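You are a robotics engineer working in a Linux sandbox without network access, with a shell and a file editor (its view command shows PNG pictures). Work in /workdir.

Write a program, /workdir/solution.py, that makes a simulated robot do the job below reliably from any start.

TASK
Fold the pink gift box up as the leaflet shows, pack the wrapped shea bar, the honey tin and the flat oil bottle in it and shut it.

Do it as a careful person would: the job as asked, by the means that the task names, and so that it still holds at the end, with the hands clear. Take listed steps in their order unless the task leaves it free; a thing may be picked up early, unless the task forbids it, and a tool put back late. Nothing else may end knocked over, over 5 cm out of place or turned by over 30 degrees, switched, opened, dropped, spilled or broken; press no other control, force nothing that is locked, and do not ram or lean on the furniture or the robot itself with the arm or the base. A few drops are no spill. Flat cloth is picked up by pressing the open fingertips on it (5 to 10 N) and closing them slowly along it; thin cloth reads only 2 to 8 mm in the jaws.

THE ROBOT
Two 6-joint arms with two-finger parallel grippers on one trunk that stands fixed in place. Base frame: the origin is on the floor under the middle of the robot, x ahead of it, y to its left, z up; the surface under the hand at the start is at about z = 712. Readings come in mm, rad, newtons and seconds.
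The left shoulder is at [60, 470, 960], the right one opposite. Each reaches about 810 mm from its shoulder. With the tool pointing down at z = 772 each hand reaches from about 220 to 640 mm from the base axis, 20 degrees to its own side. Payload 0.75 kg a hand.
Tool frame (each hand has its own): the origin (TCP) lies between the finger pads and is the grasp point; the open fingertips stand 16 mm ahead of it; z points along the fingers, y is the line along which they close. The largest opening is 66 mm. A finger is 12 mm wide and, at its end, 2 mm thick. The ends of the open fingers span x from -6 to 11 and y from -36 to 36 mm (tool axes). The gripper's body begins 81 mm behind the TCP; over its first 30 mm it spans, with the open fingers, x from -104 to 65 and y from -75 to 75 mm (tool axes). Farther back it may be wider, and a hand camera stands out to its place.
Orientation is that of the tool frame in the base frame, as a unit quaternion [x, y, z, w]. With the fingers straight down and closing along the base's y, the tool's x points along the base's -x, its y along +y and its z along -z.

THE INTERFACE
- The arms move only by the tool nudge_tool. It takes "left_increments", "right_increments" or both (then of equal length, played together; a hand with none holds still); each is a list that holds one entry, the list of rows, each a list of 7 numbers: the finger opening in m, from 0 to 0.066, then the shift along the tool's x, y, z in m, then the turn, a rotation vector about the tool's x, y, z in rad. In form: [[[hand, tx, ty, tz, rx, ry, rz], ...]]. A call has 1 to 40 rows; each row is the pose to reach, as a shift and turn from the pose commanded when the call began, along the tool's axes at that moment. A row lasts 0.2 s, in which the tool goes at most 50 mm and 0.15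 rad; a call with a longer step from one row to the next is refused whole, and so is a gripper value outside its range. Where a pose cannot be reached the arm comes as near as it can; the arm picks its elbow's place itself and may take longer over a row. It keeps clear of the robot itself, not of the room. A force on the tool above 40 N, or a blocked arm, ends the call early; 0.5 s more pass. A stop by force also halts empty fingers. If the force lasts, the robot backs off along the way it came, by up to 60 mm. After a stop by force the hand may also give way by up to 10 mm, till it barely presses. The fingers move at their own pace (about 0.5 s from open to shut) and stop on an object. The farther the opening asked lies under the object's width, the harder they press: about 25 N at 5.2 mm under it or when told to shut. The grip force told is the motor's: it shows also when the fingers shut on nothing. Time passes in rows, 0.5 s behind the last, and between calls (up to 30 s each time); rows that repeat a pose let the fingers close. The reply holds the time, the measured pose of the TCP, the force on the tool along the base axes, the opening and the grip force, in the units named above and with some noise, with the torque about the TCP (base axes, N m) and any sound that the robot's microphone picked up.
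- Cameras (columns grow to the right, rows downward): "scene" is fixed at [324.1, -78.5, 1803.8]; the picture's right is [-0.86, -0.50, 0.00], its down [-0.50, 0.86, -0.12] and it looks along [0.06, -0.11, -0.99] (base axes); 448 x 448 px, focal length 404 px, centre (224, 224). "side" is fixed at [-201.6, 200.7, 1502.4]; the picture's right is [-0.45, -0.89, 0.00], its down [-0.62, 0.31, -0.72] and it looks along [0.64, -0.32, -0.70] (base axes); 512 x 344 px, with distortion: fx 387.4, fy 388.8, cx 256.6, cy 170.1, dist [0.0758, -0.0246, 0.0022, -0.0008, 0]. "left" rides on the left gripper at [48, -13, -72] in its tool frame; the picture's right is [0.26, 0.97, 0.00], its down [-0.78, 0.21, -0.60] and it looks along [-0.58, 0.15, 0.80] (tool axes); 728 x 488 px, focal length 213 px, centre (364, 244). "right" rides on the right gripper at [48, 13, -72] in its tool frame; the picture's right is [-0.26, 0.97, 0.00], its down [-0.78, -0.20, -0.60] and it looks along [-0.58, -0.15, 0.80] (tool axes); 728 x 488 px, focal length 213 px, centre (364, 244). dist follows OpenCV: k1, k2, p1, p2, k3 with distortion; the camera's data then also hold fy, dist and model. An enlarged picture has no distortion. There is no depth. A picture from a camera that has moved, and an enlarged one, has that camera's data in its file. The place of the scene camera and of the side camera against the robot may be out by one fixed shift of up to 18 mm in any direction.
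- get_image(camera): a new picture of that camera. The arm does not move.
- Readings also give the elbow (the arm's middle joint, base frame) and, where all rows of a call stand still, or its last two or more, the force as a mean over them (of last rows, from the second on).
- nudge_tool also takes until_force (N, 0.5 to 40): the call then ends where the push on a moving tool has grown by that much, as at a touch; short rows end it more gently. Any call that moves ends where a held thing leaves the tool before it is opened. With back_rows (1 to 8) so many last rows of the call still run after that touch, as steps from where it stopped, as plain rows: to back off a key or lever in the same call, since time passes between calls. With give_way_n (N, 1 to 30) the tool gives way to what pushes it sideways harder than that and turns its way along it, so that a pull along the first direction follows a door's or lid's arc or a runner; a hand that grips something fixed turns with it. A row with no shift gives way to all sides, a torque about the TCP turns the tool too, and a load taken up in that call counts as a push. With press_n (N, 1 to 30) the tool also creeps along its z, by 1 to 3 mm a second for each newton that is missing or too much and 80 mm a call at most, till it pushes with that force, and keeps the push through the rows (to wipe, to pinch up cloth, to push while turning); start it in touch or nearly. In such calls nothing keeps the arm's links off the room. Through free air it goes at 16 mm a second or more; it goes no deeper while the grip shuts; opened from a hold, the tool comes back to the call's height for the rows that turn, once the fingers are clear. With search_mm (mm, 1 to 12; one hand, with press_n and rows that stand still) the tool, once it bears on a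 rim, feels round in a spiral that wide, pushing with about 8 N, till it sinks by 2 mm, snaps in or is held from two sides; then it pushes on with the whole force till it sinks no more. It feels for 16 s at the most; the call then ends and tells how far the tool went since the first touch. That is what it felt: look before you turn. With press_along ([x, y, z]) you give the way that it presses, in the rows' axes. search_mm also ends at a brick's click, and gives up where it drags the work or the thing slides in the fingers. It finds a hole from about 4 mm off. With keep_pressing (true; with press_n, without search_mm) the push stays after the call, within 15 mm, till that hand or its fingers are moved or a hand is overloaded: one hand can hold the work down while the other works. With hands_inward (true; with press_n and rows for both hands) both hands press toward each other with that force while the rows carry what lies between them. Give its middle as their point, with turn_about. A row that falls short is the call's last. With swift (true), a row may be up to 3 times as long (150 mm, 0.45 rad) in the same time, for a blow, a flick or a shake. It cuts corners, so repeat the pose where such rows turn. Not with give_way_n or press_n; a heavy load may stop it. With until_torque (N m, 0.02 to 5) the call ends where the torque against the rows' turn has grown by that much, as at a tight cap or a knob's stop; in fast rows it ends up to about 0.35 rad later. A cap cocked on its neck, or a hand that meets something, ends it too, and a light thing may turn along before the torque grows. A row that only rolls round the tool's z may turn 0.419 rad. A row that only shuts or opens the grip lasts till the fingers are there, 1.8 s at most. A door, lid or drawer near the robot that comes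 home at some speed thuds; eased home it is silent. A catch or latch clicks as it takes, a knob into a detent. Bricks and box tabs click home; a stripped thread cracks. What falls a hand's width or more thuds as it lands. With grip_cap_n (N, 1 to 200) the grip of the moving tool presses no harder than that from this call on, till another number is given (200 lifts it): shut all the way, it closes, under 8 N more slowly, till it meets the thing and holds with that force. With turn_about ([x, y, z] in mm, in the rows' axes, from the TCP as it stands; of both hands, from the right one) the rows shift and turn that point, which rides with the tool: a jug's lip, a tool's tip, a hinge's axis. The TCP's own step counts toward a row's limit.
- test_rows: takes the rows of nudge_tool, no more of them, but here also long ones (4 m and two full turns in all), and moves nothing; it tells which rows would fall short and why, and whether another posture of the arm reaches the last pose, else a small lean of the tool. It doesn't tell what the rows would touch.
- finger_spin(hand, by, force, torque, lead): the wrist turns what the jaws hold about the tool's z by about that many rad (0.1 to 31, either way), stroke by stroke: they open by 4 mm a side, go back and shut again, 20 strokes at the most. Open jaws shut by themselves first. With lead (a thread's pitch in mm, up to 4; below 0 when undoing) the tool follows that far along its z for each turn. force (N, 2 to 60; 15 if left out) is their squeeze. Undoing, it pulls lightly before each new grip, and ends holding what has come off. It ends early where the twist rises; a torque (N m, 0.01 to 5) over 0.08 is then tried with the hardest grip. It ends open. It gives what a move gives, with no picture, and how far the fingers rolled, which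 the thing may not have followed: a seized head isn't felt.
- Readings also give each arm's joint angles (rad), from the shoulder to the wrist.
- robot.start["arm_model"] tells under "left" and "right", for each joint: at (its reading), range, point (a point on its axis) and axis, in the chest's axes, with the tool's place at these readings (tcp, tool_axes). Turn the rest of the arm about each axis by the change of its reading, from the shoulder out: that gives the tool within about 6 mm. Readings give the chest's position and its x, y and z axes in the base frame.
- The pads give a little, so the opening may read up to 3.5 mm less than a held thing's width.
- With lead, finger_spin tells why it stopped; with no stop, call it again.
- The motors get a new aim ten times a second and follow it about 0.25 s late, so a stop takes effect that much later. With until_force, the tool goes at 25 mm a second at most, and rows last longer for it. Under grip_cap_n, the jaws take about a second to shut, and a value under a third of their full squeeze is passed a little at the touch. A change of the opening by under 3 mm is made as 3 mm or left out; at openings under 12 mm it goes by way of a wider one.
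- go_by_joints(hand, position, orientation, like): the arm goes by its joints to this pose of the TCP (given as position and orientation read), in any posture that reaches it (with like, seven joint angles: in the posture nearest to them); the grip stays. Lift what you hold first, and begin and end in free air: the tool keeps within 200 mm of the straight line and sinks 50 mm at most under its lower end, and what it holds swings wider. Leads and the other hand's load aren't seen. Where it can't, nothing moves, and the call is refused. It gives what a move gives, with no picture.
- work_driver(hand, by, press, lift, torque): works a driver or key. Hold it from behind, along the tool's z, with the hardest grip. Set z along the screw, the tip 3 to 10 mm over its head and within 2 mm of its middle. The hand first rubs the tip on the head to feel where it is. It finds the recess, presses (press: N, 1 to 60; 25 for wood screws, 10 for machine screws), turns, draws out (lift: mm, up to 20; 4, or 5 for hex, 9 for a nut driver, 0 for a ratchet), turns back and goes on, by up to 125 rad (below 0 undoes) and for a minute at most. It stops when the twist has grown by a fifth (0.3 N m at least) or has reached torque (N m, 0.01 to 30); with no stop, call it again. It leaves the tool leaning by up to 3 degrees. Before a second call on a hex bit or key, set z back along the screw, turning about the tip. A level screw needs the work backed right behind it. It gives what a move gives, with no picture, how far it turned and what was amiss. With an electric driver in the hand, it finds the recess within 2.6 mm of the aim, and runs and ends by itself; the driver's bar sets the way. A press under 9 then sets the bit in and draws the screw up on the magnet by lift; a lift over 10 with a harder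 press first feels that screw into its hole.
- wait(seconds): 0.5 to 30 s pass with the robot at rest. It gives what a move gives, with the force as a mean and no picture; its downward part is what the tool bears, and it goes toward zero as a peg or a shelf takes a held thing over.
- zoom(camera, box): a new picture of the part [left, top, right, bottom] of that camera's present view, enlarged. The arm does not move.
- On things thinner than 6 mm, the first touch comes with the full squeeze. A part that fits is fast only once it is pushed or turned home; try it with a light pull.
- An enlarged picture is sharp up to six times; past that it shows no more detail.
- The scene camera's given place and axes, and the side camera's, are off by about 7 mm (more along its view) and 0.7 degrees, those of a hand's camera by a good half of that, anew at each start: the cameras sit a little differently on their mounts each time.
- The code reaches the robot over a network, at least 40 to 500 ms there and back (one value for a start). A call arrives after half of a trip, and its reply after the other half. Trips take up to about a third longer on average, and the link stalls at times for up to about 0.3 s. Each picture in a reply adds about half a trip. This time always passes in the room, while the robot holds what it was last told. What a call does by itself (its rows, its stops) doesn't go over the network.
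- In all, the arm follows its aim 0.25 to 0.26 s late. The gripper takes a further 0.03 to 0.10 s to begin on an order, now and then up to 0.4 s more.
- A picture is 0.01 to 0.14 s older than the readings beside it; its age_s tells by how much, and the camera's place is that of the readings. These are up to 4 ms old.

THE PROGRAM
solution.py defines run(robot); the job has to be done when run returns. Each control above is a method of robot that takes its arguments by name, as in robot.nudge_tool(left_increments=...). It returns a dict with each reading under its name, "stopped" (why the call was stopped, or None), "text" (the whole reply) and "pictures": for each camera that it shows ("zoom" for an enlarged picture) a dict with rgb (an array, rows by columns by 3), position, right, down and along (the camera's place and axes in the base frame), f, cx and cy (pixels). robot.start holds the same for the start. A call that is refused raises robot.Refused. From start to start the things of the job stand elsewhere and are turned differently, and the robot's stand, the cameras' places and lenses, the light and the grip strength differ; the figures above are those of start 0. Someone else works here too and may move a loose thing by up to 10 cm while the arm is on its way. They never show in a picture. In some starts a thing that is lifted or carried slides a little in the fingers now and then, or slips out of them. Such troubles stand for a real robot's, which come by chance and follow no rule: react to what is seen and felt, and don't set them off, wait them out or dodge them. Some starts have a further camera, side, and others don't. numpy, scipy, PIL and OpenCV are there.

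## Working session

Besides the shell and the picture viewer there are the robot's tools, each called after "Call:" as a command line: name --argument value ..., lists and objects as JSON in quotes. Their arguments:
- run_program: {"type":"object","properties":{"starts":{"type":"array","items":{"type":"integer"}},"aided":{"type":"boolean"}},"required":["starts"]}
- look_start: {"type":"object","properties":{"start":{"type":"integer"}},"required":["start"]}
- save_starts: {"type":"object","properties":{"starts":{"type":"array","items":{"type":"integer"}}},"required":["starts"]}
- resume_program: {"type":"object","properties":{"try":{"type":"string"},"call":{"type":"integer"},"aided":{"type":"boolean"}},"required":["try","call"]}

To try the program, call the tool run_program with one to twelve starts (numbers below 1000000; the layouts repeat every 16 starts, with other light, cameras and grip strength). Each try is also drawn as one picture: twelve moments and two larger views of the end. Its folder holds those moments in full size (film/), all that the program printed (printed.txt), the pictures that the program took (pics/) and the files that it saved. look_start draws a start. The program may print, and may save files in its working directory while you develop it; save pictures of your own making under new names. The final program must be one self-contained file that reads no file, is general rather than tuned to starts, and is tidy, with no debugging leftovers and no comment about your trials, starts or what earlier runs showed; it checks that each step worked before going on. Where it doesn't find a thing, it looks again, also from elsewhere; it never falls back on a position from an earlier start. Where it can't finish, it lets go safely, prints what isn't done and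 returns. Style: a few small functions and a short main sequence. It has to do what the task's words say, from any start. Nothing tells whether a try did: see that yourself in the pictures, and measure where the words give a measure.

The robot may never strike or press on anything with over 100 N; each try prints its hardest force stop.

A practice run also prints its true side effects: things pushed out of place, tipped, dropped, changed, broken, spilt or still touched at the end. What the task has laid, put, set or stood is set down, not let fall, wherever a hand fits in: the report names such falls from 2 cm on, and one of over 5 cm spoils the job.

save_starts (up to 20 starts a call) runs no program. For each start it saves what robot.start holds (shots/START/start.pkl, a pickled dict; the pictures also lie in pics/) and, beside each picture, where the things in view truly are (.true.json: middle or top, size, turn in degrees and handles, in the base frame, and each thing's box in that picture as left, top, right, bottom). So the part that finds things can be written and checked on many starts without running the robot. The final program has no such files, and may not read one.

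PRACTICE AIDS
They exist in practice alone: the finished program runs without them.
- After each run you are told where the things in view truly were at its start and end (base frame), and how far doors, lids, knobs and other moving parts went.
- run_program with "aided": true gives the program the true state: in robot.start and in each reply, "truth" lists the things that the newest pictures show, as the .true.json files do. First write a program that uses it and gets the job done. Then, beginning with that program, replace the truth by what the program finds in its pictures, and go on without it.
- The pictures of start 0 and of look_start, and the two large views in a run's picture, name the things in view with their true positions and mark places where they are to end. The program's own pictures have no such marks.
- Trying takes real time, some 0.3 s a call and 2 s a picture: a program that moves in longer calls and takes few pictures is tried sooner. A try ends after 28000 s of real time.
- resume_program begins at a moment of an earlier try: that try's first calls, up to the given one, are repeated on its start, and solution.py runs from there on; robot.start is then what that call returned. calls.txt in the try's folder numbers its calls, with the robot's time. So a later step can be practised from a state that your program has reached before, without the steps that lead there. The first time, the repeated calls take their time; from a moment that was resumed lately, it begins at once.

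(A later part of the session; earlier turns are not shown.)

Call:
run_program --starts '[144,145,146,147,148]'

```text
start 144: the program ran to its end; ended at 404 s after 144 calls; force stops 0; side effects: none; picture: runs/118_start144/film.png
truly, at the start (base frame, mm): pink gift box middle [268.0, -178.0, 713.0], turned -177.0 degrees; wrapped shea bar middle [585.0, -80.0, 722.0], turned 46.0 degrees; pink gift box inside top [268.0, -179.0, 715.0], turned -177.0 degrees; honey tin middle [344.0, 89.0, 722.0], turned 95.0 degrees; flat oil bottle middle [454.0, 18.0, 721.0], turned 121.0 degrees; blue dish middle [346.0, 220.0, 719.0], turned 0.0 degrees; pink gift box left front ear middle [374.0, -75.0, 713.0], turned to -0.0 degrees (shut 90.0, open 0.0); pink gift box inner wall middle [261.0, -28.0, 713.0], turned to 0.0 degrees (shut 90.0, open 0.0); pink gift box left side middle [379.0, -172.0, 713.0], turned to 0.0 degrees (shut 90.0, open 0.0); pink gift box left back ear middle [383.0, -268.0, 713.0], turned to 0.0 degrees (shut 90.0, open 0.0); pink gift box wall top middle [262.0, -55.0, 713.0], turned to -0.0 degrees (shut 90.0, open 0.0); pink gift box back wall middle [273.0, -273.0, 713.0], turned to -0.0 degrees (shut 90.0, open 0.0); pink gift box front wall middle [264.0, -82.0, 713.0], turned to -0.0 degrees (shut 90.0, open 0.0); pink gift box left lid wing middle [377.0, -362.0, 713.0], turned to 0.0 degrees (shut 90.0, open 0.0); pink gift box lid middle [277.0, -364.0, 713.0], turned to -0.0 degrees (shut 90.0, open 0.0); white bowl middle [406.0, 350.0, 744.0], turned 0.0 degrees
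truly, at the end (base frame, mm): pink gift box middle [268.0, -178.0, 713.0], turned -177.0 degrees; wrapped shea bar middle [585.0, -80.0, 722.0], turned 46.0 degrees; pink gift box inside top [268.0, -179.0, 715.0], turned -177.0 degrees; honey tin middle [344.0, 89.0, 722.0], turned 95.0 degrees; flat oil bottle middle [454.0, 18.0, 721.0], turned 121.0 degrees; beeswax candle middle [246.0, 335.0, 732.0], turned 0.0 degrees; red candle cup middle [246.0, 415.0, 727.0], turned 0.0 degrees; white bowl middle [406.0, 350.0, 744.0], turned 0.0 degrees; pink gift box lid middle [277.0, -364.0, 713.0], turned to -0.0 degrees (shut 90.0, open 0.0); pink gift box lid flap middle [281.0, -450.0, 713.0], turned to 0.0 degrees (shut 90.0, open 0.0); copper spoon middle [246.0, 558.0, 720.0], turned 90.0 degrees; pink gift box right lid wing middle [177.0, -371.0, 713.0], turned to 0.0 degrees (shut 90.0, open 0.0); warmer base middle [396.0, 540.0, 722.0], turned -90.0 degrees; blue dish middle [346.0, 220.0, 719.0], turned 0.0 degrees; pink gift box left lid wing middle [377.0, -362.0, 713.0], turned to 0.0 degrees (shut 90.0, open 0.0); pink gift box back wall middle [273.0, -273.0, 713.0], turned to -0.0 degrees (shut 90.0, open 0.0)
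truly, parts that move: pink gift box left front ear turns from 90 (shut) to 0 (open) degrees: -0 at the start, -0 to -0 on the way, -0 at the end; pink gift box inner wall turns from 90 (shut) to 0 (open) degrees: 0 at the start, 0 to 0 on the way, 0 at the end; pink gift box left side turns from 90 (shut) to 0 (open) degrees: 0 at the start, 0 to 0 on the way, 0 at the end; pink gift box left back ear turns from 90 (shut) to 0 (open) degrees: 0 at the start, 0 to 0 on the way, 0 at the end; pink gift box wall top turns from 90 (shut) to 0 (open) degrees: -0 at the start, -0 to -0 on the way, -0 at the end; pink gift box back wall turns from 90 (shut) to 0 (open) degrees: -0 at the start, -0 to -0 on the way, -0 at the end; pink gift box front wall turns from 90 (shut) to 0 (open) degrees: -0 at the start, -0 to -0 on the way, -0 at the end; pink gift box left lid wing turns from 90 (shut) to 0 (open) degrees: 0 at the start, 0 to 0 on the way, 0 at the end
Trouble making room for the blank: the wrapped shea bar is not to be seen
Trouble making room for the blank: the wrapped shea bar is not to be seen
Trouble making room for the blank: the wrapped shea bar is not to be seen
Trouble making room for the blank: the wrapped shea bar is not to be seen
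Trouble making room for the blank: the wrapped shea bar is not to be seen
Trouble making room for the blank: the wrapped shea bar is not to be seen
Not done: making room for the blank, bringing the blank within reach, raising the sides, turning the ears in, locking the front wall, raising the back wall, bending the lid's wings and flap in, raising the back wall again, packing the gifts, shutting the lid

start 145: the program ran to its end; ended at 2445 s after 954 calls; force stops 0; side effects: none; picture: runs/118_start145/film.png
truly, at the start (base frame, mm): pink gift box middle [341.0, -232.0, 713.0], turned -114.0 degrees; wrapped shea bar middle [492.0, -30.0, 722.0], turned 173.0 degrees; pink gift box inside top [342.0, -233.0, 715.0], turned -114.0 degrees; honey tin middle [327.0, 35.0, 722.0], turned -100.0 degrees; flat oil bottle middle [465.0, 92.0, 721.0], turned 133.0 degrees; pink gift box left side middle [386.0, -131.0, 713.0], turned to 0.0 degrees (shut 90.0, open 0.0); pink gift box back wall middle [428.0, -271.0, 713.0], turned to -0.0 degrees (shut 90.0, open 0.0); pink gift box left back ear middle [473.0, -170.0, 713.0], turned to 0.0 degrees (shut 90.0, open 0.0); pink gift box front wall middle [253.0, -193.0, 713.0], turned to -0.0 degrees (shut 90.0, open 0.0); pink gift box left front ear middle [297.0, -92.0, 713.0], turned to -0.0 degrees (shut 90.0, open 0.0); blue dish middle [346.0, 220.0, 719.0], turned 0.0 degrees; pink gift box wall top middle [228.0, -182.0, 713.0], turned to -0.0 degrees (shut 90.0, open 0.0); pink gift box right side middle [296.0, -333.0, 713.0], turned to 0.0 degrees (shut 90.0, open 0.0); pink gift box inner wall middle [204.0, -171.0, 713.0], turned to 0.0 degrees (shut 90.0, open 0.0);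 pink gift box right back ear middle [383.0, -372.0, 713.0], turned to 0.0 degrees (shut 90.0, open 0.0); pink gift box lid middle [511.0, -308.0, 713.0], turned to 0.0 degrees (shut 90.0, open 0.0)
truly, at the end (base frame, mm): pink gift box middle [376.0, -2.0, 713.0], turned 177.0 degrees; wrapped shea bar middle [333.0, -25.0, 725.0], turned 87.0 degrees; pink gift box inside top [376.0, -4.0, 715.0], turned 177.0 degrees; honey tin middle [374.0, 23.0, 725.0], turned -38.0 degrees; flat oil bottle middle [418.0, -25.0, 724.0], turned -3.0 degrees; beeswax candle middle [246.0, 335.0, 732.0], turned 0.0 degrees; red candle cup middle [246.0, 415.0, 727.0], turned 0.0 degrees; white bowl middle [406.0, 350.0, 744.0], turned 0.0 degrees; copper spoon middle [246.0, 558.0, 720.0], turned 90.0 degrees; warmer base middle [396.0, 540.0, 722.0], turned -90.0 degrees; blue dish middle [346.0, 220.0, 719.0], turned 0.0 degrees; leaflet middle [486.0, -603.0, 845.0], turned -177.0 degrees; pink gift box right back ear middle [313.0, -68.0, 738.0], turned to 89.4 degrees (shut 90.0, open 0.0); pink gift box back wall middle [373.0, -75.0, 738.0], turned to 87.3 degrees (shut 90.0, open 0.0); pink gift box right front ear middle [322.0, 69.0, 738.0], turned to 89.6 degrees (shut 90.0, open 0.0); pink gift box wall top middle [379.0, 66.0, 762.0], turned to 85.5 degrees (shut 90.0, open 0.0)
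truly, parts that move: pink gift box left side turns from 90 (shut) to 0 (open) degrees: 0 at the start, 0 to 144 on the way, 89.3 at the end; pink gift box back wall turns from 90 (shut) to 0 (open) degrees: -0 at the start, -3.5 to 90.6 on the way, 87.3 at the end; pink gift box left back ear turns from 90 (shut) to 0 (open) degrees: 0 at the start, -21.8 to 150.3 on the way, 89.4 at the end; pink gift box front wall turns from 90 (shut) to 0 (open) degrees: -0 at the start, -1.1 to 90.5 on the way, 89.4 at the end; pink gift box left front ear turns from 90 (shut) to 0 (open) degrees: -0 at the start, -21.8 to 152.2 on the way, 89.6 at the end; pink gift box wall top turns from 90 (shut) to 0 (open) degrees: -0 at the start, -0.3 to 88.7 on the way, 85.5 at the end; pink gift box right side turns from 90 (shut) to 0 (open) degrees: 0 at the start, 0 to 148 on the way, 89.3 at the end; pink gift box inner wall turns from 90 (shut) to 0 (open) degrees: 0 at the start, 0 to 125.6 on the way, 93.7 at the end
The box is folded, packed and shut.

start 146: the program ran to its end; ended at 2405 s after 948 calls; force stops 1, the hardest at 40 N; side effects: none; picture: runs/118_start146/film.png
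truly, at the start (base frame, mm): pink gift box middle [463.0, -35.0, 713.0], turned -170.0 degrees; wrapped shea bar middle [518.0, 186.0, 722.0], turned 138.0 degrees; pink gift box inside top [463.0, -36.0, 715.0], turned -170.0 degrees; honey tin middle [280.0, 159.0, 722.0], turned 118.0 degrees; flat oil bottle middle [364.0, 183.0, 721.0], turned -158.0 degrees; pink gift box right side middle [354.0, -53.0, 713.0], turned to 0.0 degrees (shut 90.0, open 0.0); pink gift box right front ear middle [338.0, 43.0, 713.0], turned to -0.0 degrees (shut 90.0, open 0.0); pink gift box right back ear middle [370.0, -147.0, 713.0], turned to 0.0 degrees (shut 90.0, open 0.0); pink gift box front wall middle [447.0, 60.0, 713.0], turned to -0.0 degrees (shut 90.0, open 0.0); pink gift box back wall middle [479.0, -129.0, 713.0], turned to -0.0 degrees (shut 90.0, open 0.0); pink gift box right lid wing middle [396.0, -238.0, 713.0], turned to 0.0 degrees (shut 90.0, open 0.0); pink gift box wall top middle [442.0, 87.0, 713.0], turned to -0.0 degrees (shut 90.0, open 0.0); pink gift box inner wall middle [438.0, 113.0, 713.0], turned to 0.0 degrees (shut 90.0, open 0.0); blue dish middle [396.0, 370.0, 719.0], turned 0.0 degrees; pink gift box lid middle [494.0, -218.0, 713.0], turned to 0.0 degrees (shut 90.0, open 0.0); pink gift box left side middle [572.0, -16.0, 713.0], turned to 0.0 degrees (shut 90.0, open 0.0)
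truly, at the end (base frame, mm): pink gift box middle [381.0, -9.0, 713.0], turned 177.0 degrees; wrapped shea bar middle [338.0, -30.0, 725.0], turned -91.0 degrees; pink gift box inside top [381.0, -11.0, 715.0], turned 177.0 degrees; honey tin middle [379.0, 21.0, 725.0], turned -152.0 degrees; flat oil bottle middle [421.0, -35.0, 724.0], turned -2.0 degrees; beeswax candle middle [296.0, 485.0, 732.0], turned 0.0 degrees; blue dish middle [396.0, 370.0, 719.0], turned 0.0 degrees; red candle cup middle [296.0, 565.0, 727.0], turned 0.0 degrees; white bowl middle [456.0, 500.0, 744.0], turned 0.0 degrees; leaflet middle [611.0, -465.0, 845.0], turned -156.0 degrees; pink gift box right back ear middle [318.0, -75.0, 738.0], turned to 89.4 degrees (shut 90.0, open 0.0); pink gift box back wall middle [378.0, -82.0, 738.0], turned to 87.3 degrees (shut 90.0, open 0.0); copper spoon middle [296.0, 708.0, 720.0], turned 90.0 degrees; pink gift box right front ear middle [326.0, 62.0, 738.0], turned to 89.6 degrees (shut 90.0, open 0.0); pink gift box wall top middle [384.0, 59.0, 762.0], turned to 85.6 degrees (shut 90.0, open 0.0); warmer base middle [446.0, 690.0, 722.0], turned -90.0 degrees
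truly, parts that move: pink gift box right side turns from 90 (shut) to 0 (open) degrees: 0 at the start, 0 to 146.5 on the way, 89.3 at the end; pink gift box right front ear turns from 90 (shut) to 0 (open) degrees: -0 at the start, -27.9 to 157.3 on the way, 89.6 at the end; pink gift box right back ear turns from 90 (shut) to 0 (open) degrees: 0 at the start, -27.9 to 149.5 on the way, 89.4 at the end; pink gift box front wall turns from 90 (shut) to 0 (open) degrees: -0 at the start, -0.3 to 90.6 on the way, 89.4 at the end; pink gift box back wall turns from 90 (shut) to 0 (open) degrees: -0 at the start, -4.2 to 90.6 on the way, 87.3 at the end; pink gift box right lid wing turns from 90 (shut) to 0 (open) degrees: 0 at the start, 0 to 159.8 on the way, 88 at the end; pink gift box wall top turns from 90 (shut) to 0 (open) degrees: -0 at the start, -0.6 to 89 on the way, 85.6 at the end; pink gift box inner wall turns from 90 (shut) to 0 (open) degrees: 0 at the start, 0 to 131.6 on the way, 93.5 at the end
Trouble bringing the blank within reach: stopped in row 2 (right hand): the force on the tool passed its limit at 40 N (the readings are from after the stop); the commanded pose is now the measured one
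The box is folded, packed and shut.

start 147: the program ran to its end; ended at 2320 s after 940 calls; force stops 0; side effects: none; picture: runs/118_start147/film.png
truly, at the start (base frame, mm): pink gift box middle [354.0, -92.0, 713.0], turned 180.0 degrees; wrapped shea bar middle [573.0, 36.0, 722.0], turned 21.0 degrees; pink gift box inside top [354.0, -93.0, 715.0], turned 180.0 degrees; honey tin middle [335.0, 146.0, 722.0], turned -177.0 degrees; flat oil bottle middle [488.0, 104.0, 721.0], turned 157.0 degrees; pink gift box right side middle [243.0, -91.0, 713.0], turned to 0.0 degrees (shut 90.0, open 0.0); pink gift box inner wall middle [355.0, 59.0, 713.0], turned to 0.0 degrees (shut 90.0, open 0.0); pink gift box wall top middle [355.0, 32.0, 713.0], turned to -0.0 degrees (shut 90.0, open 0.0); pink gift box right front ear middle [244.0, 6.0, 713.0], turned to -0.0 degrees (shut 90.0, open 0.0); blue dish middle [346.0, 270.0, 719.0], turned 0.0 degrees; pink gift box front wall middle [355.0, 4.0, 713.0], turned to -0.0 degrees (shut 90.0, open 0.0); pink gift box right back ear middle [243.0, -186.0, 713.0], turned to 0.0 degrees (shut 90.0, open 0.0); pink gift box back wall middle [354.0, -187.0, 713.0], turned to -0.0 degrees (shut 90.0, open 0.0); pink gift box left front ear middle [465.0, 5.0, 713.0], turned to -0.0 degrees (shut 90.0, open 0.0); pink gift box left side middle [465.0, -92.0, 713.0], turned to 0.0 degrees (shut 90.0, open 0.0); pink gift box right lid wing middle [253.0, -280.0, 713.0], turned to 0.0 degrees (shut 90.0, open 0.0)
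truly, at the end (base frame, mm): pink gift box middle [364.0, -6.0, 713.0], turned 180.0 degrees; wrapped shea bar middle [325.0, -29.0, 725.0], turned -91.0 degrees; pink gift box inside top [364.0, -8.0, 715.0], turned 180.0 degrees; honey tin middle [361.0, 22.0, 725.0], turned 175.0 degrees; flat oil bottle middle [406.0, -27.0, 724.0], turned -179.0 degrees; beeswax candle middle [246.0, 385.0, 732.0], turned 0.0 degrees; red candle cup middle [246.0, 465.0, 727.0], turned 0.0 degrees; white bowl middle [406.0, 400.0, 744.0], turned 0.0 degrees; blue dish middle [346.0, 270.0, 719.0], turned 0.0 degrees; copper spoon middle [246.0, 608.0, 720.0], turned 90.0 degrees; warmer base middle [396.0, 590.0, 722.0], turned -90.0 degrees; leaflet middle [483.0, -609.0, 845.0], turned -171.0 degrees; pink gift box right back ear middle [304.0, -75.0, 738.0], turned to 89.4 degrees (shut 90.0, open 0.0); pink gift box back wall middle [364.0, -79.0, 738.0], turned to 87.3 degrees (shut 90.0, open 0.0); pink gift box wall top middle [364.0, 62.0, 762.0], turned to 85.7 degrees (shut 90.0, open 0.0); pink gift box right front ear middle [307.0, 62.0, 738.0], turned to 89.6 degrees (shut 90.0, open 0.0)
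truly, parts that move: pink gift box right side turns from 90 (shut) to 0 (open) degrees: 0 at the start, 0 to 145.3 on the way, 89.3 at the end; pink gift box inner wall turns from 90 (shut) to 0 (open) degrees: 0 at the start, 0 to 131.8 on the way, 93.5 at the end; pink gift box wall top turns from 90 (shut) to 0 (open) degrees: -0 at the start, -0.3 to 89.1 on the way, 85.7 at the end; pink gift box right front ear turns from 90 (shut) to 0 (open) degrees: -0 at the start, -25.1 to 153 on the way, 89.6 at the end; pink gift box front wall turns from 90 (shut) to 0 (open) degrees: -0 at the start, -0.5 to 90.6 on the way, 89.4 at the end; pink gift box right back ear turns from 90 (shut) to 0 (open) degrees: 0 at the start, -25.1 to 148.7 on the way, 89.4 at the end; pink gift box back wall turns from 90 (shut) to 0 (open) degrees: -0 at the start, -3.1 to 90.6 on the way, 87.3 at the end; pink gift box left front ear turns from 90 (shut) to 0 (open) degrees: -0 at the start, -16.6 to 154.5 on the way, 89.6 at the end
The box is folded, packed and shut.

start 148: the program ran to its end; ended at 2303 s after 912 calls; force stops 0; side effects: none; picture: runs/118_start148/film.png
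truly, at the start (base frame, mm): pink gift box middle [397.0, -73.0, 713.0], turned -144.0 degrees; wrapped shea bar middle [581.0, 112.0, 722.0], turned -85.0 degrees; pink gift box inside top [398.0, -74.0, 715.0], turned -144.0 degrees; honey tin middle [249.0, 153.0, 722.0], turned -113.0 degrees; flat oil bottle middle [379.0, 171.0, 721.0], turned 109.0 degrees; pink gift box inner wall middle [308.0, 48.0, 713.0], turned to 0.0 degrees (shut 90.0, open 0.0); pink gift box wall top middle [324.0, 26.0, 713.0], turned to -0.0 degrees (shut 90.0, open 0.0); pink gift box left front ear middle [428.0, 71.0, 713.0], turned to -0.0 degrees (shut 90.0, open 0.0); pink gift box front wall middle [340.0, 4.0, 713.0], turned to -0.0 degrees (shut 90.0, open 0.0); pink gift box right side middle [308.0, -139.0, 713.0], turned to 0.0 degrees (shut 90.0, open 0.0); blue dish middle [346.0, 320.0, 719.0], turned 0.0 degrees; pink gift box right back ear middle [364.0, -215.0, 713.0], turned to 0.0 degrees (shut 90.0, open 0.0); pink gift box right front ear middle [250.0, -60.0, 713.0], turned to -0.0 degrees (shut 90.0, open 0.0); pink gift box back wall middle [454.0, -150.0, 713.0], turned to -0.0 degrees (shut 90.0, open 0.0); pink gift box left side middle [486.0, -7.0, 713.0], turned to 0.0 degrees (shut 90.0, open 0.0); pink gift box right lid wing middle [429.0, -285.0, 713.0], turned to 0.0 degrees (shut 90.0, open 0.0)
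truly, at the end (base frame, mm): pink gift box middle [363.0, -10.0, 713.0], turned 179.0 degrees; wrapped shea bar middle [323.0, -39.0, 725.0], turned -91.0 degrees; pink gift box inside top [363.0, -11.0, 715.0], turned 179.0 degrees; honey tin middle [360.0, 21.0, 725.0], turned -22.0 degrees; flat oil bottle middle [404.0, -33.0, 724.0], turned -1.0 degrees; beeswax candle middle [246.0, 435.0, 732.0], turned 0.0 degrees; red candle cup middle [246.0, 515.0, 727.0], turned 0.0 degrees; white bowl middle [406.0, 450.0, 744.0], turned 0.0 degrees; blue dish middle [346.0, 320.0, 719.0], turned 0.0 degrees; copper spoon middle [246.0, 658.0, 720.0], turned 90.0 degrees; warmer base middle [396.0, 640.0, 722.0], turned -90.0 degrees; leaflet middle [573.0, -557.0, 845.0], turned -165.0 degrees; pink gift box right back ear middle [302.0, -77.0, 738.0], turned to 89.4 degrees (shut 90.0, open 0.0); pink gift box back wall middle [362.0, -82.0, 738.0], turned to 87.2 degrees (shut 90.0, open 0.0); pink gift box wall top middle [365.0, 59.0, 762.0], turned to 83.7 degrees (shut 90.0, open 0.0); pink gift box right front ear middle [307.0, 60.0, 738.0], turned to 89.6 degrees (shut 90.0, open 0.0)
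truly, parts that move: pink gift box inner wall turns from 90 (shut) to 0 (open) degrees: 0 at the start, 0 to 127.8 on the way, 95.4 at the end; pink gift box wall top turns from 90 (shut) to 0 (open) degrees: -0 at the start, -0.4 to 86.9 on the way, 83.7 at the end; pink gift box left front ear turns from 90 (shut) to 0 (open) degrees: -0 at the start, -15.9 to 150.9 on the way, 89.6 at the end; pink gift box front wall turns from 90 (shut) to 0 (open) degrees: -0 at the start, -0.4 to 90.7 on the way, 89.4 at the end; pink gift box right side turns from 90 (shut) to 0 (open) degrees: 0 at the start, 0 to 145.3 on the way, 89.2 at the end; pink gift box right back ear turns from 90 (shut) to 0 (open) degrees: 0 at the start, -25.1 to 150.6 on the way, 89.4 at the end; pink gift box right front ear turns from 90 (shut) to 0 (open) degrees: -0 at the start, -25.1 to 154.4 on the way, 89.6 at the end; pink gift box back wall turns from 90 (shut) to 0 (open) degrees: -0 at the start, -3.3 to 90.6 on the way, 87.2 at the end
The box is folded, packed and shut.
```

```bash
cd /workdir; cat dev/ends.py; python3 dev/ends.py 117
```

```text
import sys,glob,os,json
import numpy as np
from PIL import Image, ImageDraw
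run=sys.argv[1]
dirs=sorted(glob.glob(f'runs/{run}_start*'))
tiles=[]
for d in dirs:
    ps=sorted(glob.glob(d+'/pics/*_right.png'),key=lambda p:int(os.path.basename(p).split('_')[0]))[-2:]
    for p in ps:
        im=Image.open(p).convert('RGB'); a=np.asarray(im).astype(float)+8
        red=np.log(a[...,0]/a[...,1]); blue=np.log(a[...,2]/a[...,1])
        m=(np.minimum(red+blue,1.3*red)>0.2)&(a[...,0]>80)
        m[300:]=0
        ys,xs=np.nonzero(m); cx,cy=np.median(xs),np.median(ys)
        t=im.crop((int(cx-130),int(cy-90),int(cx+130),int(cy+90))).resize((390,270),Image.LANCZOS)
        ImageDraw.Draw(t).text((3,3),d.split('_')[-1]+' '+os.path.basename(p),fill=(255,255,0))
        tiles.append(t)
cols=4
W=Image.new('RGB',(390*cols,270*((len(tiles)+cols-1)//cols)))
for i,t in enumerate(tiles): W.paste(t,(390*(i%cols),270*(i//cols)))
W.save('/tmp/m.png')
```

View /tmp/m.png

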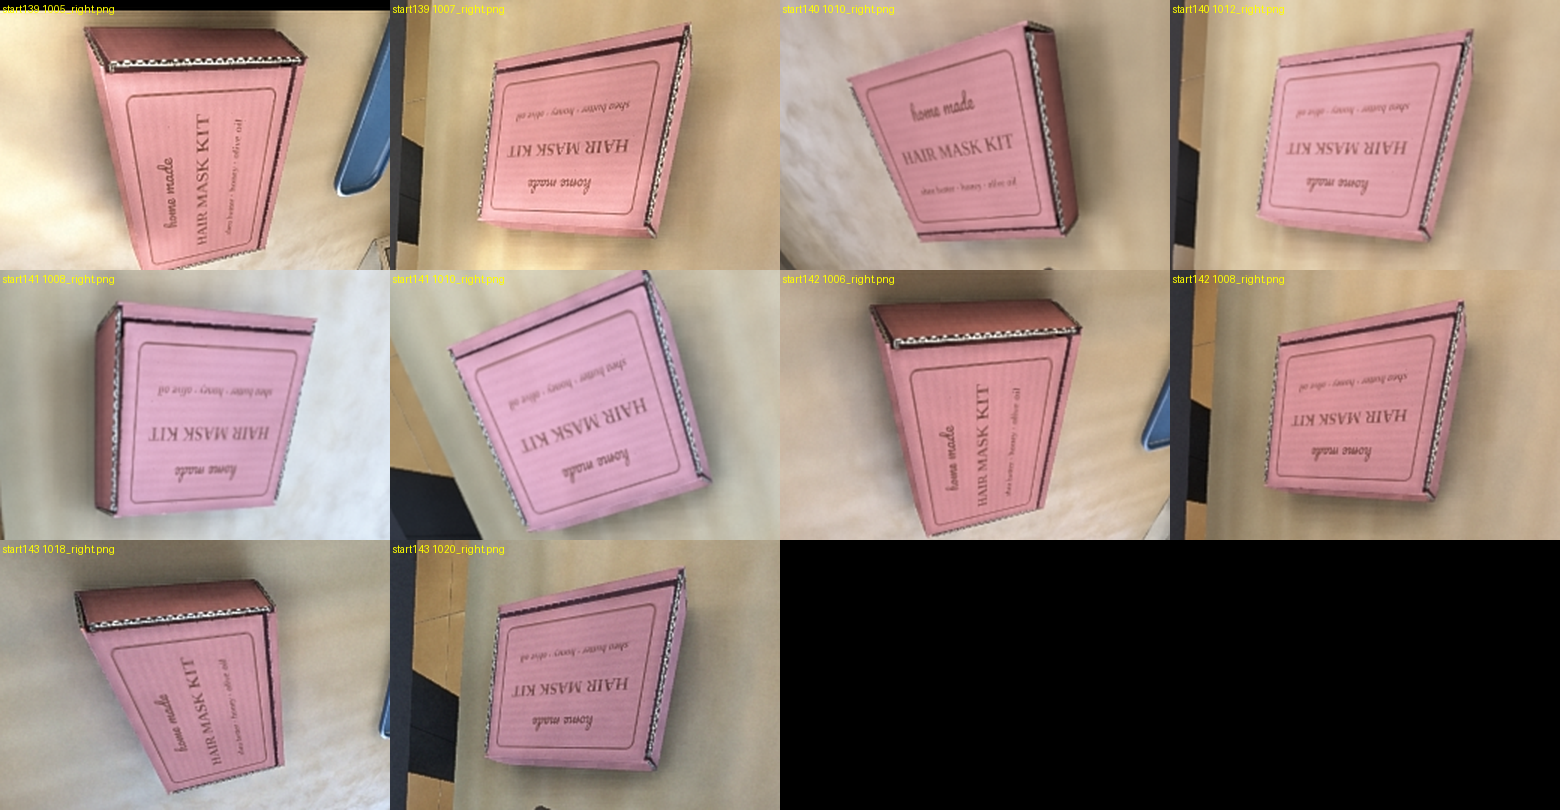

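```bash
cd /workdir; cp solution.py dev/solution_118.py; cat src/e_items.py; sed -n '1,/^class Tracker/p' src/d_sight.py; ls runs/118_start144/pics | grep png | sort -n | tr '\n' ' '
```

```text
# ---- Seeing the gifts ------------------------------------------------------------------------------------------------

def oblong(left, right, low, high):
    return np.array([(left, low), (right, low), (right, high), (left, high)], float)


def disc(radius):
    return radius * np.array([along(a) for a in range(0, 360, 10)])


def tones(rgb):
    """Brightness, yellowness and redness, in a form that the strength of the light only shifts."""
    red, green, blue = np.log(np.float32(rgb) + 20).transpose(2, 0, 1)
    return np.dstack([green, 1.2 * (green - blue), 2 * (red - green)])


class Item:
    """A thing to pack: how its top looks (x runs across the grip), its slot in the box, and where it was last seen."""

    def __init__(self, name, slot, symmetry, outline, *patches):
        self.name, self.slot, self.symmetry, self.outline, self.patches = name, slot, symmetry, outline, patches
        self.width, self.radius = np.ptp(outline[:, 0]), np.linalg.norm(outline, axis=1).max() + 2
        self.place, self.yaw, self.boxed = None, 0.0, False

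    def likeness(self, yaw, step):
        """A drawing of the thing on the table, with pixels that many mm wide."""
        half = int(self.radius / step)
        rgb = np.full((6 * half + 3, 6 * half + 3, 3), (150, 133, 108), np.float32)
        for outline, colour in self.patches:
            rgb[drawn([(outline @ spin(UP, yaw)[:2, :2].T / step + half + 0.5) * 3], rgb.shape[:2]) > 0] = colour
        return cv2.GaussianBlur(tones(cv2.resize(rgb, (2 * half + 1,) * 2, interpolation=cv2.INTER_AREA)), (0, 0), 1 / step)

    def match(self, view, middle, reach, step, yaws, alone=False):
        """The best likeness near a point, with the table around it or alone: its score, place and turn."""
        seen, found = view.plan(view.rgb, middle, reach + step * int(self.radius / step), step, TABLE + 20), []
        seen = cv2.GaussianBlur(tones(seen), (0, 0), 1 / step)
        for yaw in yaws:
            likeness = self.likeness(yaw, step)
            mask = drawn([1.08 * self.outline @ spin(UP, yaw)[:2, :2].T / step + len(likeness) / 2], likeness.shape[:2])
            scores = cv2.matchTemplate(seen, likeness, cv2.TM_CCOEFF_NORMED, mask=mask if alone else None)
            _, score, _, at = cv2.minMaxLoc(np.nan_to_num(scores, posinf=0))
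            found.append((score, *(middle[:2] - reach + step * np.array(at)), yaw))
        score, x, y, yaw = max(found)
        return score, np.array([x, y]), yaw

    def find(self, view, middle, reach, rivals):
        """Looks for the thing around a point; returns whether it is there and nothing else fits better."""
        _, place, yaw = self.match(view, middle, reach, 2, range(0, self.symmetry, 10))
        score, self.place, self.yaw = self.match(view, place, 6, 0.75, yaw + np.arange(-8, 9, 2)[:self.symmetry])
        return self.in_place(view) and all(
            rival.match(view, place, 8, 2, range(0, rival.symmetry, 10))[0] < score for rival in rivals if rival is not self)

    def in_place(self, view):
        """Whether a picture shows the thing where it was last seen."""
        return self.match(view, self.place, 7, 1, self.yaw + np.array([-4, 0, 4]), alone=True)[0] > 0.5

    def footprint(self):
        return self.outline @ spin(UP, self.yaw)[:2, :2].T + self.place


def gifts():
    bar, tin, bottle, ink = oblong(-20, 20, -31, 31), disc(25.5), oblong(-18, 18, -35, 35), (165, 150, 110)
    return [
        Item("honey tin", (1, -26), 1, tin, (tin, (175, 170, 165)), (disc(22.5), (220, 190, 105)),
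             (disc(13), (200, 170, 95))),
        Item("flat oil bottle", (-43, 25), 360, bottle, (oblong(-17.5, 17.5, -35, 20), (70, 100, 50)),
             (oblong(-14, 14, -26, 11), (205, 200, 175)), (oblong(-8, 8, 21, 35), (195, 145, 50))),
        Item("wrapped shea bar", (41, 28), 180, bar, (bar, (215, 200, 155)), (oblong(-2.5, 2.5, -26, 26), ink),
             (oblong(7, 11, -15, 15), ink), (oblong(-11, -7, -15, 15), ink))]


# ---- Seeing the box --------------------------------------------------------------------------------------------------

def drawn(outlines, shape):
    """A mask of what the outlines cover."""
    mask = np.zeros(shape, np.uint8)
    for outline in outlines:
        cv2.fillPoly(mask, [np.round((np.clip(outline, -9999, 9999) - 0.5) * 8).astype(np.int32)], 1, shift=3)
    return mask


def sample(image, pixels):
    return map_coordinates(image, [pixels[..., 1] - 0.5, pixels[..., 0] - 0.5], order=1, mode="nearest")


def past_deck(eye, rays):
    """Whether rays from a camera go down clear of the robot's deck."""
    return rays[..., 0] * (eye[2] - DECK[1]) > np.minimum(rays[..., 2], 0) * (eye[0] - DECK[0])


class View:
    """A picture, the place of its camera, and which of its pixels show card (1), table (-1) or neither."""

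    def __init__(self, picture, arm=None):
        self.rgb, self.f, self.centre = picture["rgb"], picture["f"], np.array([picture["cx"], picture["cy"]])
        self.given = np.array(picture["position"], float), np.column_stack([picture[k] for k in ("right", "down", "along")])
        self.arm, self.reading = arm, arm and (arm.read, arm.q)
        logs = np.log(cv2.GaussianBlur(self.rgb.astype(np.float32), (0, 0), 0.7) + 8)
        red, blue = logs[..., 0] - logs[..., 1], logs[..., 2] - logs[..., 1]
        self.hue = np.dstack([red, blue])
        self.light, self.pink = logs[..., 0], np.minimum(red + blue, 1.3 * red)
        self.pink[(self.rgb[..., 0] > 252) & (self.rgb[..., 1] < 245) & (blue > -0.05)] += 0.12  # card in the sun
        self.place(np.zeros(6))
        rays = np.dstack([*np.indices(red.shape)[::-1] - self.centre[:, None, None], np.full(red.shape, self.f)])
        self.free = (1 - drawn([FINGERS] if arm else [], red.shape)) * past_deck(self.position, rays @ self.axes.T)
        card = (self.pink > 0.14) & (self.light > np.log(70))
        table = (self.pink < 0.1) & (blue < 0) & (self.light > np.log(100)) & (self.rgb[..., 1] < 250)
        self.evidence = (card.astype(np.float32) - table) * self.free
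        slope = cv2.GaussianBlur(np.hypot(*np.gradient(logs[..., 1])), (0, 0), 1.2)
        self.lines = np.pad((np.minimum(10 * slope, 1) * self.free)[1:-1, 1:-1], 1)

    def place(self, slack):
        """Puts the camera where the arm's calibration and a further small shift and turn say it is."""
        self.position, self.axes = self.given
        if self.arm:
            (p, R), (true_p, self.tool) = self.reading[0], self.arm.corrected(*self.reading)
            self.position = true_p + self.tool @ ((self.position - p) @ R + self.arm.error[12:15])
            self.axes = self.tool @ turn(self.arm.error[15:]) @ R.T @ self.axes
        self.position, self.axes = self.position + slack[:3], turn(slack[3:]) @ self.axes

    def project(self, points):
        ahead = (points - self.position) @ self.axes
        return self.centre + self.f * ahead[..., :2] / np.maximum(ahead[..., 2:], 5)

    def plan(self, image, middle, half, step, height):
        """An image as seen from straight above on a level plane; columns run along x and rows along y."""
        grid = np.arange(-half, half + step / 2, step)
        points = np.stack(np.broadcast_arrays(middle[0] + grid, middle[1] + grid[:, None], height), -1)
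        pixels = (self.project(points) - 0.5).astype(np.float32)
        return cv2.remap(image, pixels[..., 0], pixels[..., 1], cv2.INTER_LINEAR)

    def bare(self, spots, radius):
        """Whether the table around each spot is in the picture and has nothing but its own hue."""
        hues = np.array([self.plan(self.hue, spot, radius, 4, TABLE) for spot in spots])
        shown = [self.plan(np.float32(self.free), spot, radius + 12, 4, TABLE).all() for spot in spots]
        return ((abs(hues - np.median(hues, axis=(0, 1, 2))).max(3) > 0.16).mean((1, 2)) < 0.02) & shown

    def shadow(self, box):
        """The pixels that a box covers."""
        return drawn([self.project(face) for face in box.faces()], self.pink.shape)

    def mismatch(self, box):
        """The share of table seen where the panels around the base should be, and of card seen around the box."""
        covered = self.shadow(box)
        inside = self.evidence[covered > drawn([self.project(box.faces()[0])], covered.shape)]
        around = self.evidence[cv2.dilate(covered, np.ones((17, 17))) > cv2.dilate(covered, np.ones((5, 5)))]
        return (inside < 0).sum() / max(1, (inside > 0).sum()), (around > 0).sum() / max(1, around.size)

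    def edges(self, pixels, normals, reach):
        """How far along each normal the card ends, and whether such an end was found."""
        steps = np.arange(-reach - 3, reach + 3.1, 0.5)
        lines = pixels[:, None] + steps[:, None] * normals[:, None]
        pink, light, free = (sample(image, lines) for image in (self.pink, self.light, self.free))
        ends = (pink[:, :-12] > 0.14) & (pink[:, 12:] < 0.14) & (light[:, 12:] > light[:, :-12] - 0.6)
        slope = pink[:, 4:-8] - pink[:, 8:-4]
        merit = slope * ends * free[:, 12:] * free[:, :-12] / (1 + (steps[6:-6] / reach) ** 2 / 2)
        rows, best = np.arange(len(pixels)), np.clip(merit.argmax(1), 1, merit.shape[1] - 2)
        a, b, c = (slope[rows, best + k] for k in (-1, 0, 1))
        nudge = np.clip(0.25 * (a - c) / np.minimum(a - 2 * b + c, -1e-6), -0.5, 0.5)
        return steps[best + 6] + nudge, (merit[rows, best] > 0.05) & (best == merit.argmax(1))


class Tracker:
000_left.png 000_right.png 000_scene.png 000_side.png 009_zoom.png 012_left.png 014_left.png 017_left.png 019_left.png 022_left.png 025_left.png 030_right.png 032_right.png 035_right.png 038_right.png 041_right.png 043_right.png 047_zoom.png 049_left.png 052_left.png 055_left.png 057_left.png 061_left.png 071_zoom.png 074_left.png 076_left.png 078_left.png 081_left.png 085_left.png 094_zoom.png 096_left.png 098_left.png 101_left.png 103_left.png 107_left.png 116_zoom.png 118_left.png 121_left.png 123_left.png 125_left.png 129_left.png 137_zoom.png 139_left.png 141_left.png 143_left.png 146_left.png 149_left.png 158_zoom.png 161_left.png 163_left.png 165_left.png 167_left.png 171_left.png 
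```

```bash
cd /workdir; P=runs/118_start144/pics; python3 dev/mont.py 3 560 $P/047_zoom.png $P/049_left.png $P/052_left.png $P/055_left.png $P/057_left.png $P/061_left.png; cat src/h_carry.py
```

```text
# ---- Carrying --------------------------------------------------------------------------------------------------------

def grip_pose(place, yaw, tilt, sideways, grip):
    """Fingers on both sides of a thing on the table, tilted about the line along which they close."""
    R = spin(UP, yaw) @ spin([0, 1, 0], sideways) @ spin([1, 0, 0], tilt) @ axes(-UP, np.array([1, 0, 0]))
    return np.r_[place, TABLE + 13 + 0.3 * abs(sideways)] + 6 * R[:, 2], R, grip


def clearance(pose, points):
    """How far fingers and hand keep from the points, and the hand from low things on the table."""
    tip, R, grip = pose
    x, y, z = ((points - tip) @ R).T
    fingers = np.max([z, abs(y) - grip / 2 - 2 + 0.4 * z, x - 8, 0.36 * z - x - 9], axis=0)
    body = np.max([z + 78, abs(y) - 75, x - 62, -x - 107], axis=0)
    return min(fingers.min(), body.min(), (tip + (BODY - TIP) @ R.T)[:, 2].min() - TABLE - 22)


def obstacles(rig, item):
    """Points on the box and on the other things to pack."""
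    tops = [rim(other.footprint())[:, :3] + (TABLE + 20) * UP for other in rig.items if other is not item]
    return np.vstack([rig.box.rims(), *tops])


def best_grip(arm, item, place, yaw, tilt, sideways, points):
    """A pose within reach and clear of the points that holds the thing there, at any turn if none is given."""
    yaws = [yaw] if yaw is not None and item.symmetry > 1 else azimuth(arm.points[1][:2] - place) + np.arange(0, 180, 30)
    for side in sorted({0, sideways, -sideways}, key=abs):
        poses = [grip_pose(place, y + flip, tilt, side, item.width + 7) for y in yaws for flip in (0, 180)]
        poses = [pose for pose in poses if arm.stretch(pose) < 1 and clearance(pose, points) > -1]
        merits = [min(arm.room([pose, (pose[0] + 60 * UP, *pose[1:])]), 0.3, 0.1 + clearance(pose, points) / 50)
                  for pose in poses]
        if max(merits, default=0) > 0.04:
            return poses[np.argmax(merits)]
    return None


def plan_move(rig, item, goals):
    """The arm and its poses at both ends for moving a thing to the first goal (place, turn) that the least tilt reaches."""
    points = obstacles(rig, item)
    tilts = sorted(product((0, 10, -10, 20, -20, 28, -28, 36, -36, 44), (0, 8)), key=lambda t: abs(t[0]) + 3 * t[1])
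    for tilt, arm in product(tilts, rig.arms):
        pick = best_grip(arm, item, item.place, item.yaw, *tilt, points)
        for goal in goals if pick else ():
            put = best_grip(arm, item, *goal, *tilt, points)
            if put:
                return arm, pick, put
    return None


def sweep(box):
    """Points that the box covers on its way to the workplace, and where a finger comes at its front."""
    raised = Box(*SIDE_PLACE.origin[:2], SIDE_PLACE.yaw, {**box.angles, **dict.fromkeys(SIDES, 80)})
    boxes = [box.towards(SIDE_PLACE, share) for share in np.linspace(0, 1, 16)]
    boxes += [raised.towards(WORKPLACE, share) for share in (0.5, 1)]
    return np.vstack([b.cover() for b in boxes] + [WORKPLACE.at(x, -200)[:2] for x in (-54, 0)])


def distance(a, b):
    """The least distance between two sets of points."""
    return np.linalg.norm(np.atleast_2d(a)[:, None] - b, axis=2).min()


def free_spots(rig, view, item, taken):
    """Goals on the bare table, away from the points taken and from the other things, the nearest first."""
    others = np.array([other.place for other in rig.items if other is not item])
    spots = [np.array(spot) for spot in product(range(260, 661, 20), range(-300, 281, 20))]
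    spots = [spot for spot in spots if distance(spot, taken) > 68 and distance(spot, others) > 76]
    bare = view.bare(spots, 46)
    return [(spot, None) for spot in sorted(compress(spots, bare), key=lambda spot: np.linalg.norm(spot - item.place))]


def take(rig, arm, item, pose):
    """Makes sure from just above the thing that it still lies there, and grips it."""
    (tip, R, _), place, item.boxed = pose, item.place, False
    rig.travel(arm, tip + 48 * UP, R, 66)
    if not item.in_place(rig.picture(arm)):
        find_items(rig)
        if np.linalg.norm(item.place - place) > 5:
            raise Failed(f"the {item.name} is no longer where it was")
        rig.travel(arm, tip + 48 * UP, R, 66)
    rig.move(arm, tip + 28 * UP, R, min(66, item.width + 16), speed=12, hold=1)
    rig.guarded(arm, arm.line(tip, speed=6), rows=6)
    rig.move(arm, grip=0, hold=5, grip_cap_n=14)
    if not -6 < arm.width - item.width < 4:
        raise Failed(f"the {item.name} is not in the fingers")


def hugging(path, points):
    """A path lifted just enough for the hand and what it holds to pass over the points."""
    def passes(tip, R, grip):
        under = points[np.linalg.norm((points - tip)[:, :2], axis=1) < 52, 2]
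        return under.max(initial=TABLE) < tip[2] - 18 and clearance((tip, R, grip), points) > 0

    lifts = [next((z for z in range(0, 200, 5) if passes(tip + z * UP, R, grip)), 200) for tip, R, grip in path]
    steps = abs(np.arange(len(path))[:, None] - np.arange(len(path)))
    return [(tip + z * UP, R, grip) for z, (tip, R, grip) in zip((lifts - 12 * np.maximum(steps - 1, 0)).max(1), path)]


def set_down(rig, arm, item, pose):
    """Carries the thing low to its goal and lets go once it stands."""
    tip, R, grip = pose
    start, end = (np.r_[point[:2], TABLE + 30] for point in (arm.aim[0], tip))
    path = hugging([(start, *arm.aim[1:])] + arm.across(start, end, R, 0, speed=18), obstacles(rig, item))
    arm.push = 0 * UP
    rig.play({arm: arm.line(path[0][0], speed=7) + path + path[-1:]})
    if abs(arm.width - item.width) > 7:
        raise Failed(f"the {item.name} has slipped from the fingers")
    item.boxed = (abs(rig.box.local(tip[:2])) < 80).all()
    tip = tip + item.boxed * CARD * UP
    rig.guarded(arm, arm.line(tip + 7 * UP, speed=8))
    if rig.touch(arm, tip, R, 0)[2] > 12:
        raise Stopped(f"the {item.name} has met something")
    arm.push = 0 * UP
    rig.move(arm, grip=grip, hold=3)
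    rig.move(arm, arm.aim[0] + 30 * UP, speed=8)


def leaning(arm, point, ways, least):
    """The least lean from the given one on, towards the first side that allows it, at which the arm reaches a point."""
    poses = [lean(azimuth(way), tilt, roll) for way in ways for tilt in range(least, 46, 5) for roll in (180, 0)]
    return max(poses, key=lambda R: min(0.06, arm.room([(point + 40 * UP, R, 66), (point, R, 66)])))


def drag(rig, arm, point, way):
    """Slides what lies under a point a little way along the table, with the fingertips pressed on it and trailing."""
    rig.press(arm, point, leaning(arm, point, (way, arm.points[1] - point), 15), 20, 10)
    arm.push = arm.push + 6 * way  # what friction takes
    rig.move(arm, arm.aim[0] + 50 * way, speed=6)
    rig.withdraw(arm)


def relocate(rig, view, item, goals):
    """Moves a thing to one of the goals or, where no grip reaches both, first to a handier place."""
    move = plan_move(rig, item, goals)
    if not move:
        spots = free_spots(rig, view, item, np.vstack([rig.box.cover(), item.place]))
        move = plan_move(rig, item, sorted(spots, key=lambda goal: np.linalg.norm(goal[0] - [400, 60]))[:60])
    if move:
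        arm, pick, put = move
        take(rig, arm, item, pick)
        try:
            set_down(rig, arm, item, put)
        except Stopped:
            set_down(rig, arm, item, pick)
    else:
        arm = min(rig.arms, key=lambda arm: np.linalg.norm(arm.points[1][:2] - item.place))
        drag(rig, arm, np.r_[item.place, TABLE + 19], unit(np.r_[arm.points[1][:2] - item.place, 0]))


def clear_the_way(rig):
    """Sets aside the things that lie where the blank has to go."""
    for _ in range(8):
        view = find_items(rig)
        taken = sweep(rig.box)
        in_the_way = [item for item in rig.items if distance(rim(item.footprint())[:, :2], taken) < 22]
        if not in_the_way:
            return
        relocate(rig, view, in_the_way[0], free_spots(rig, view, in_the_way[0], taken))
    raise Failed(f"the {in_the_way[0].name} stays in the way")
```

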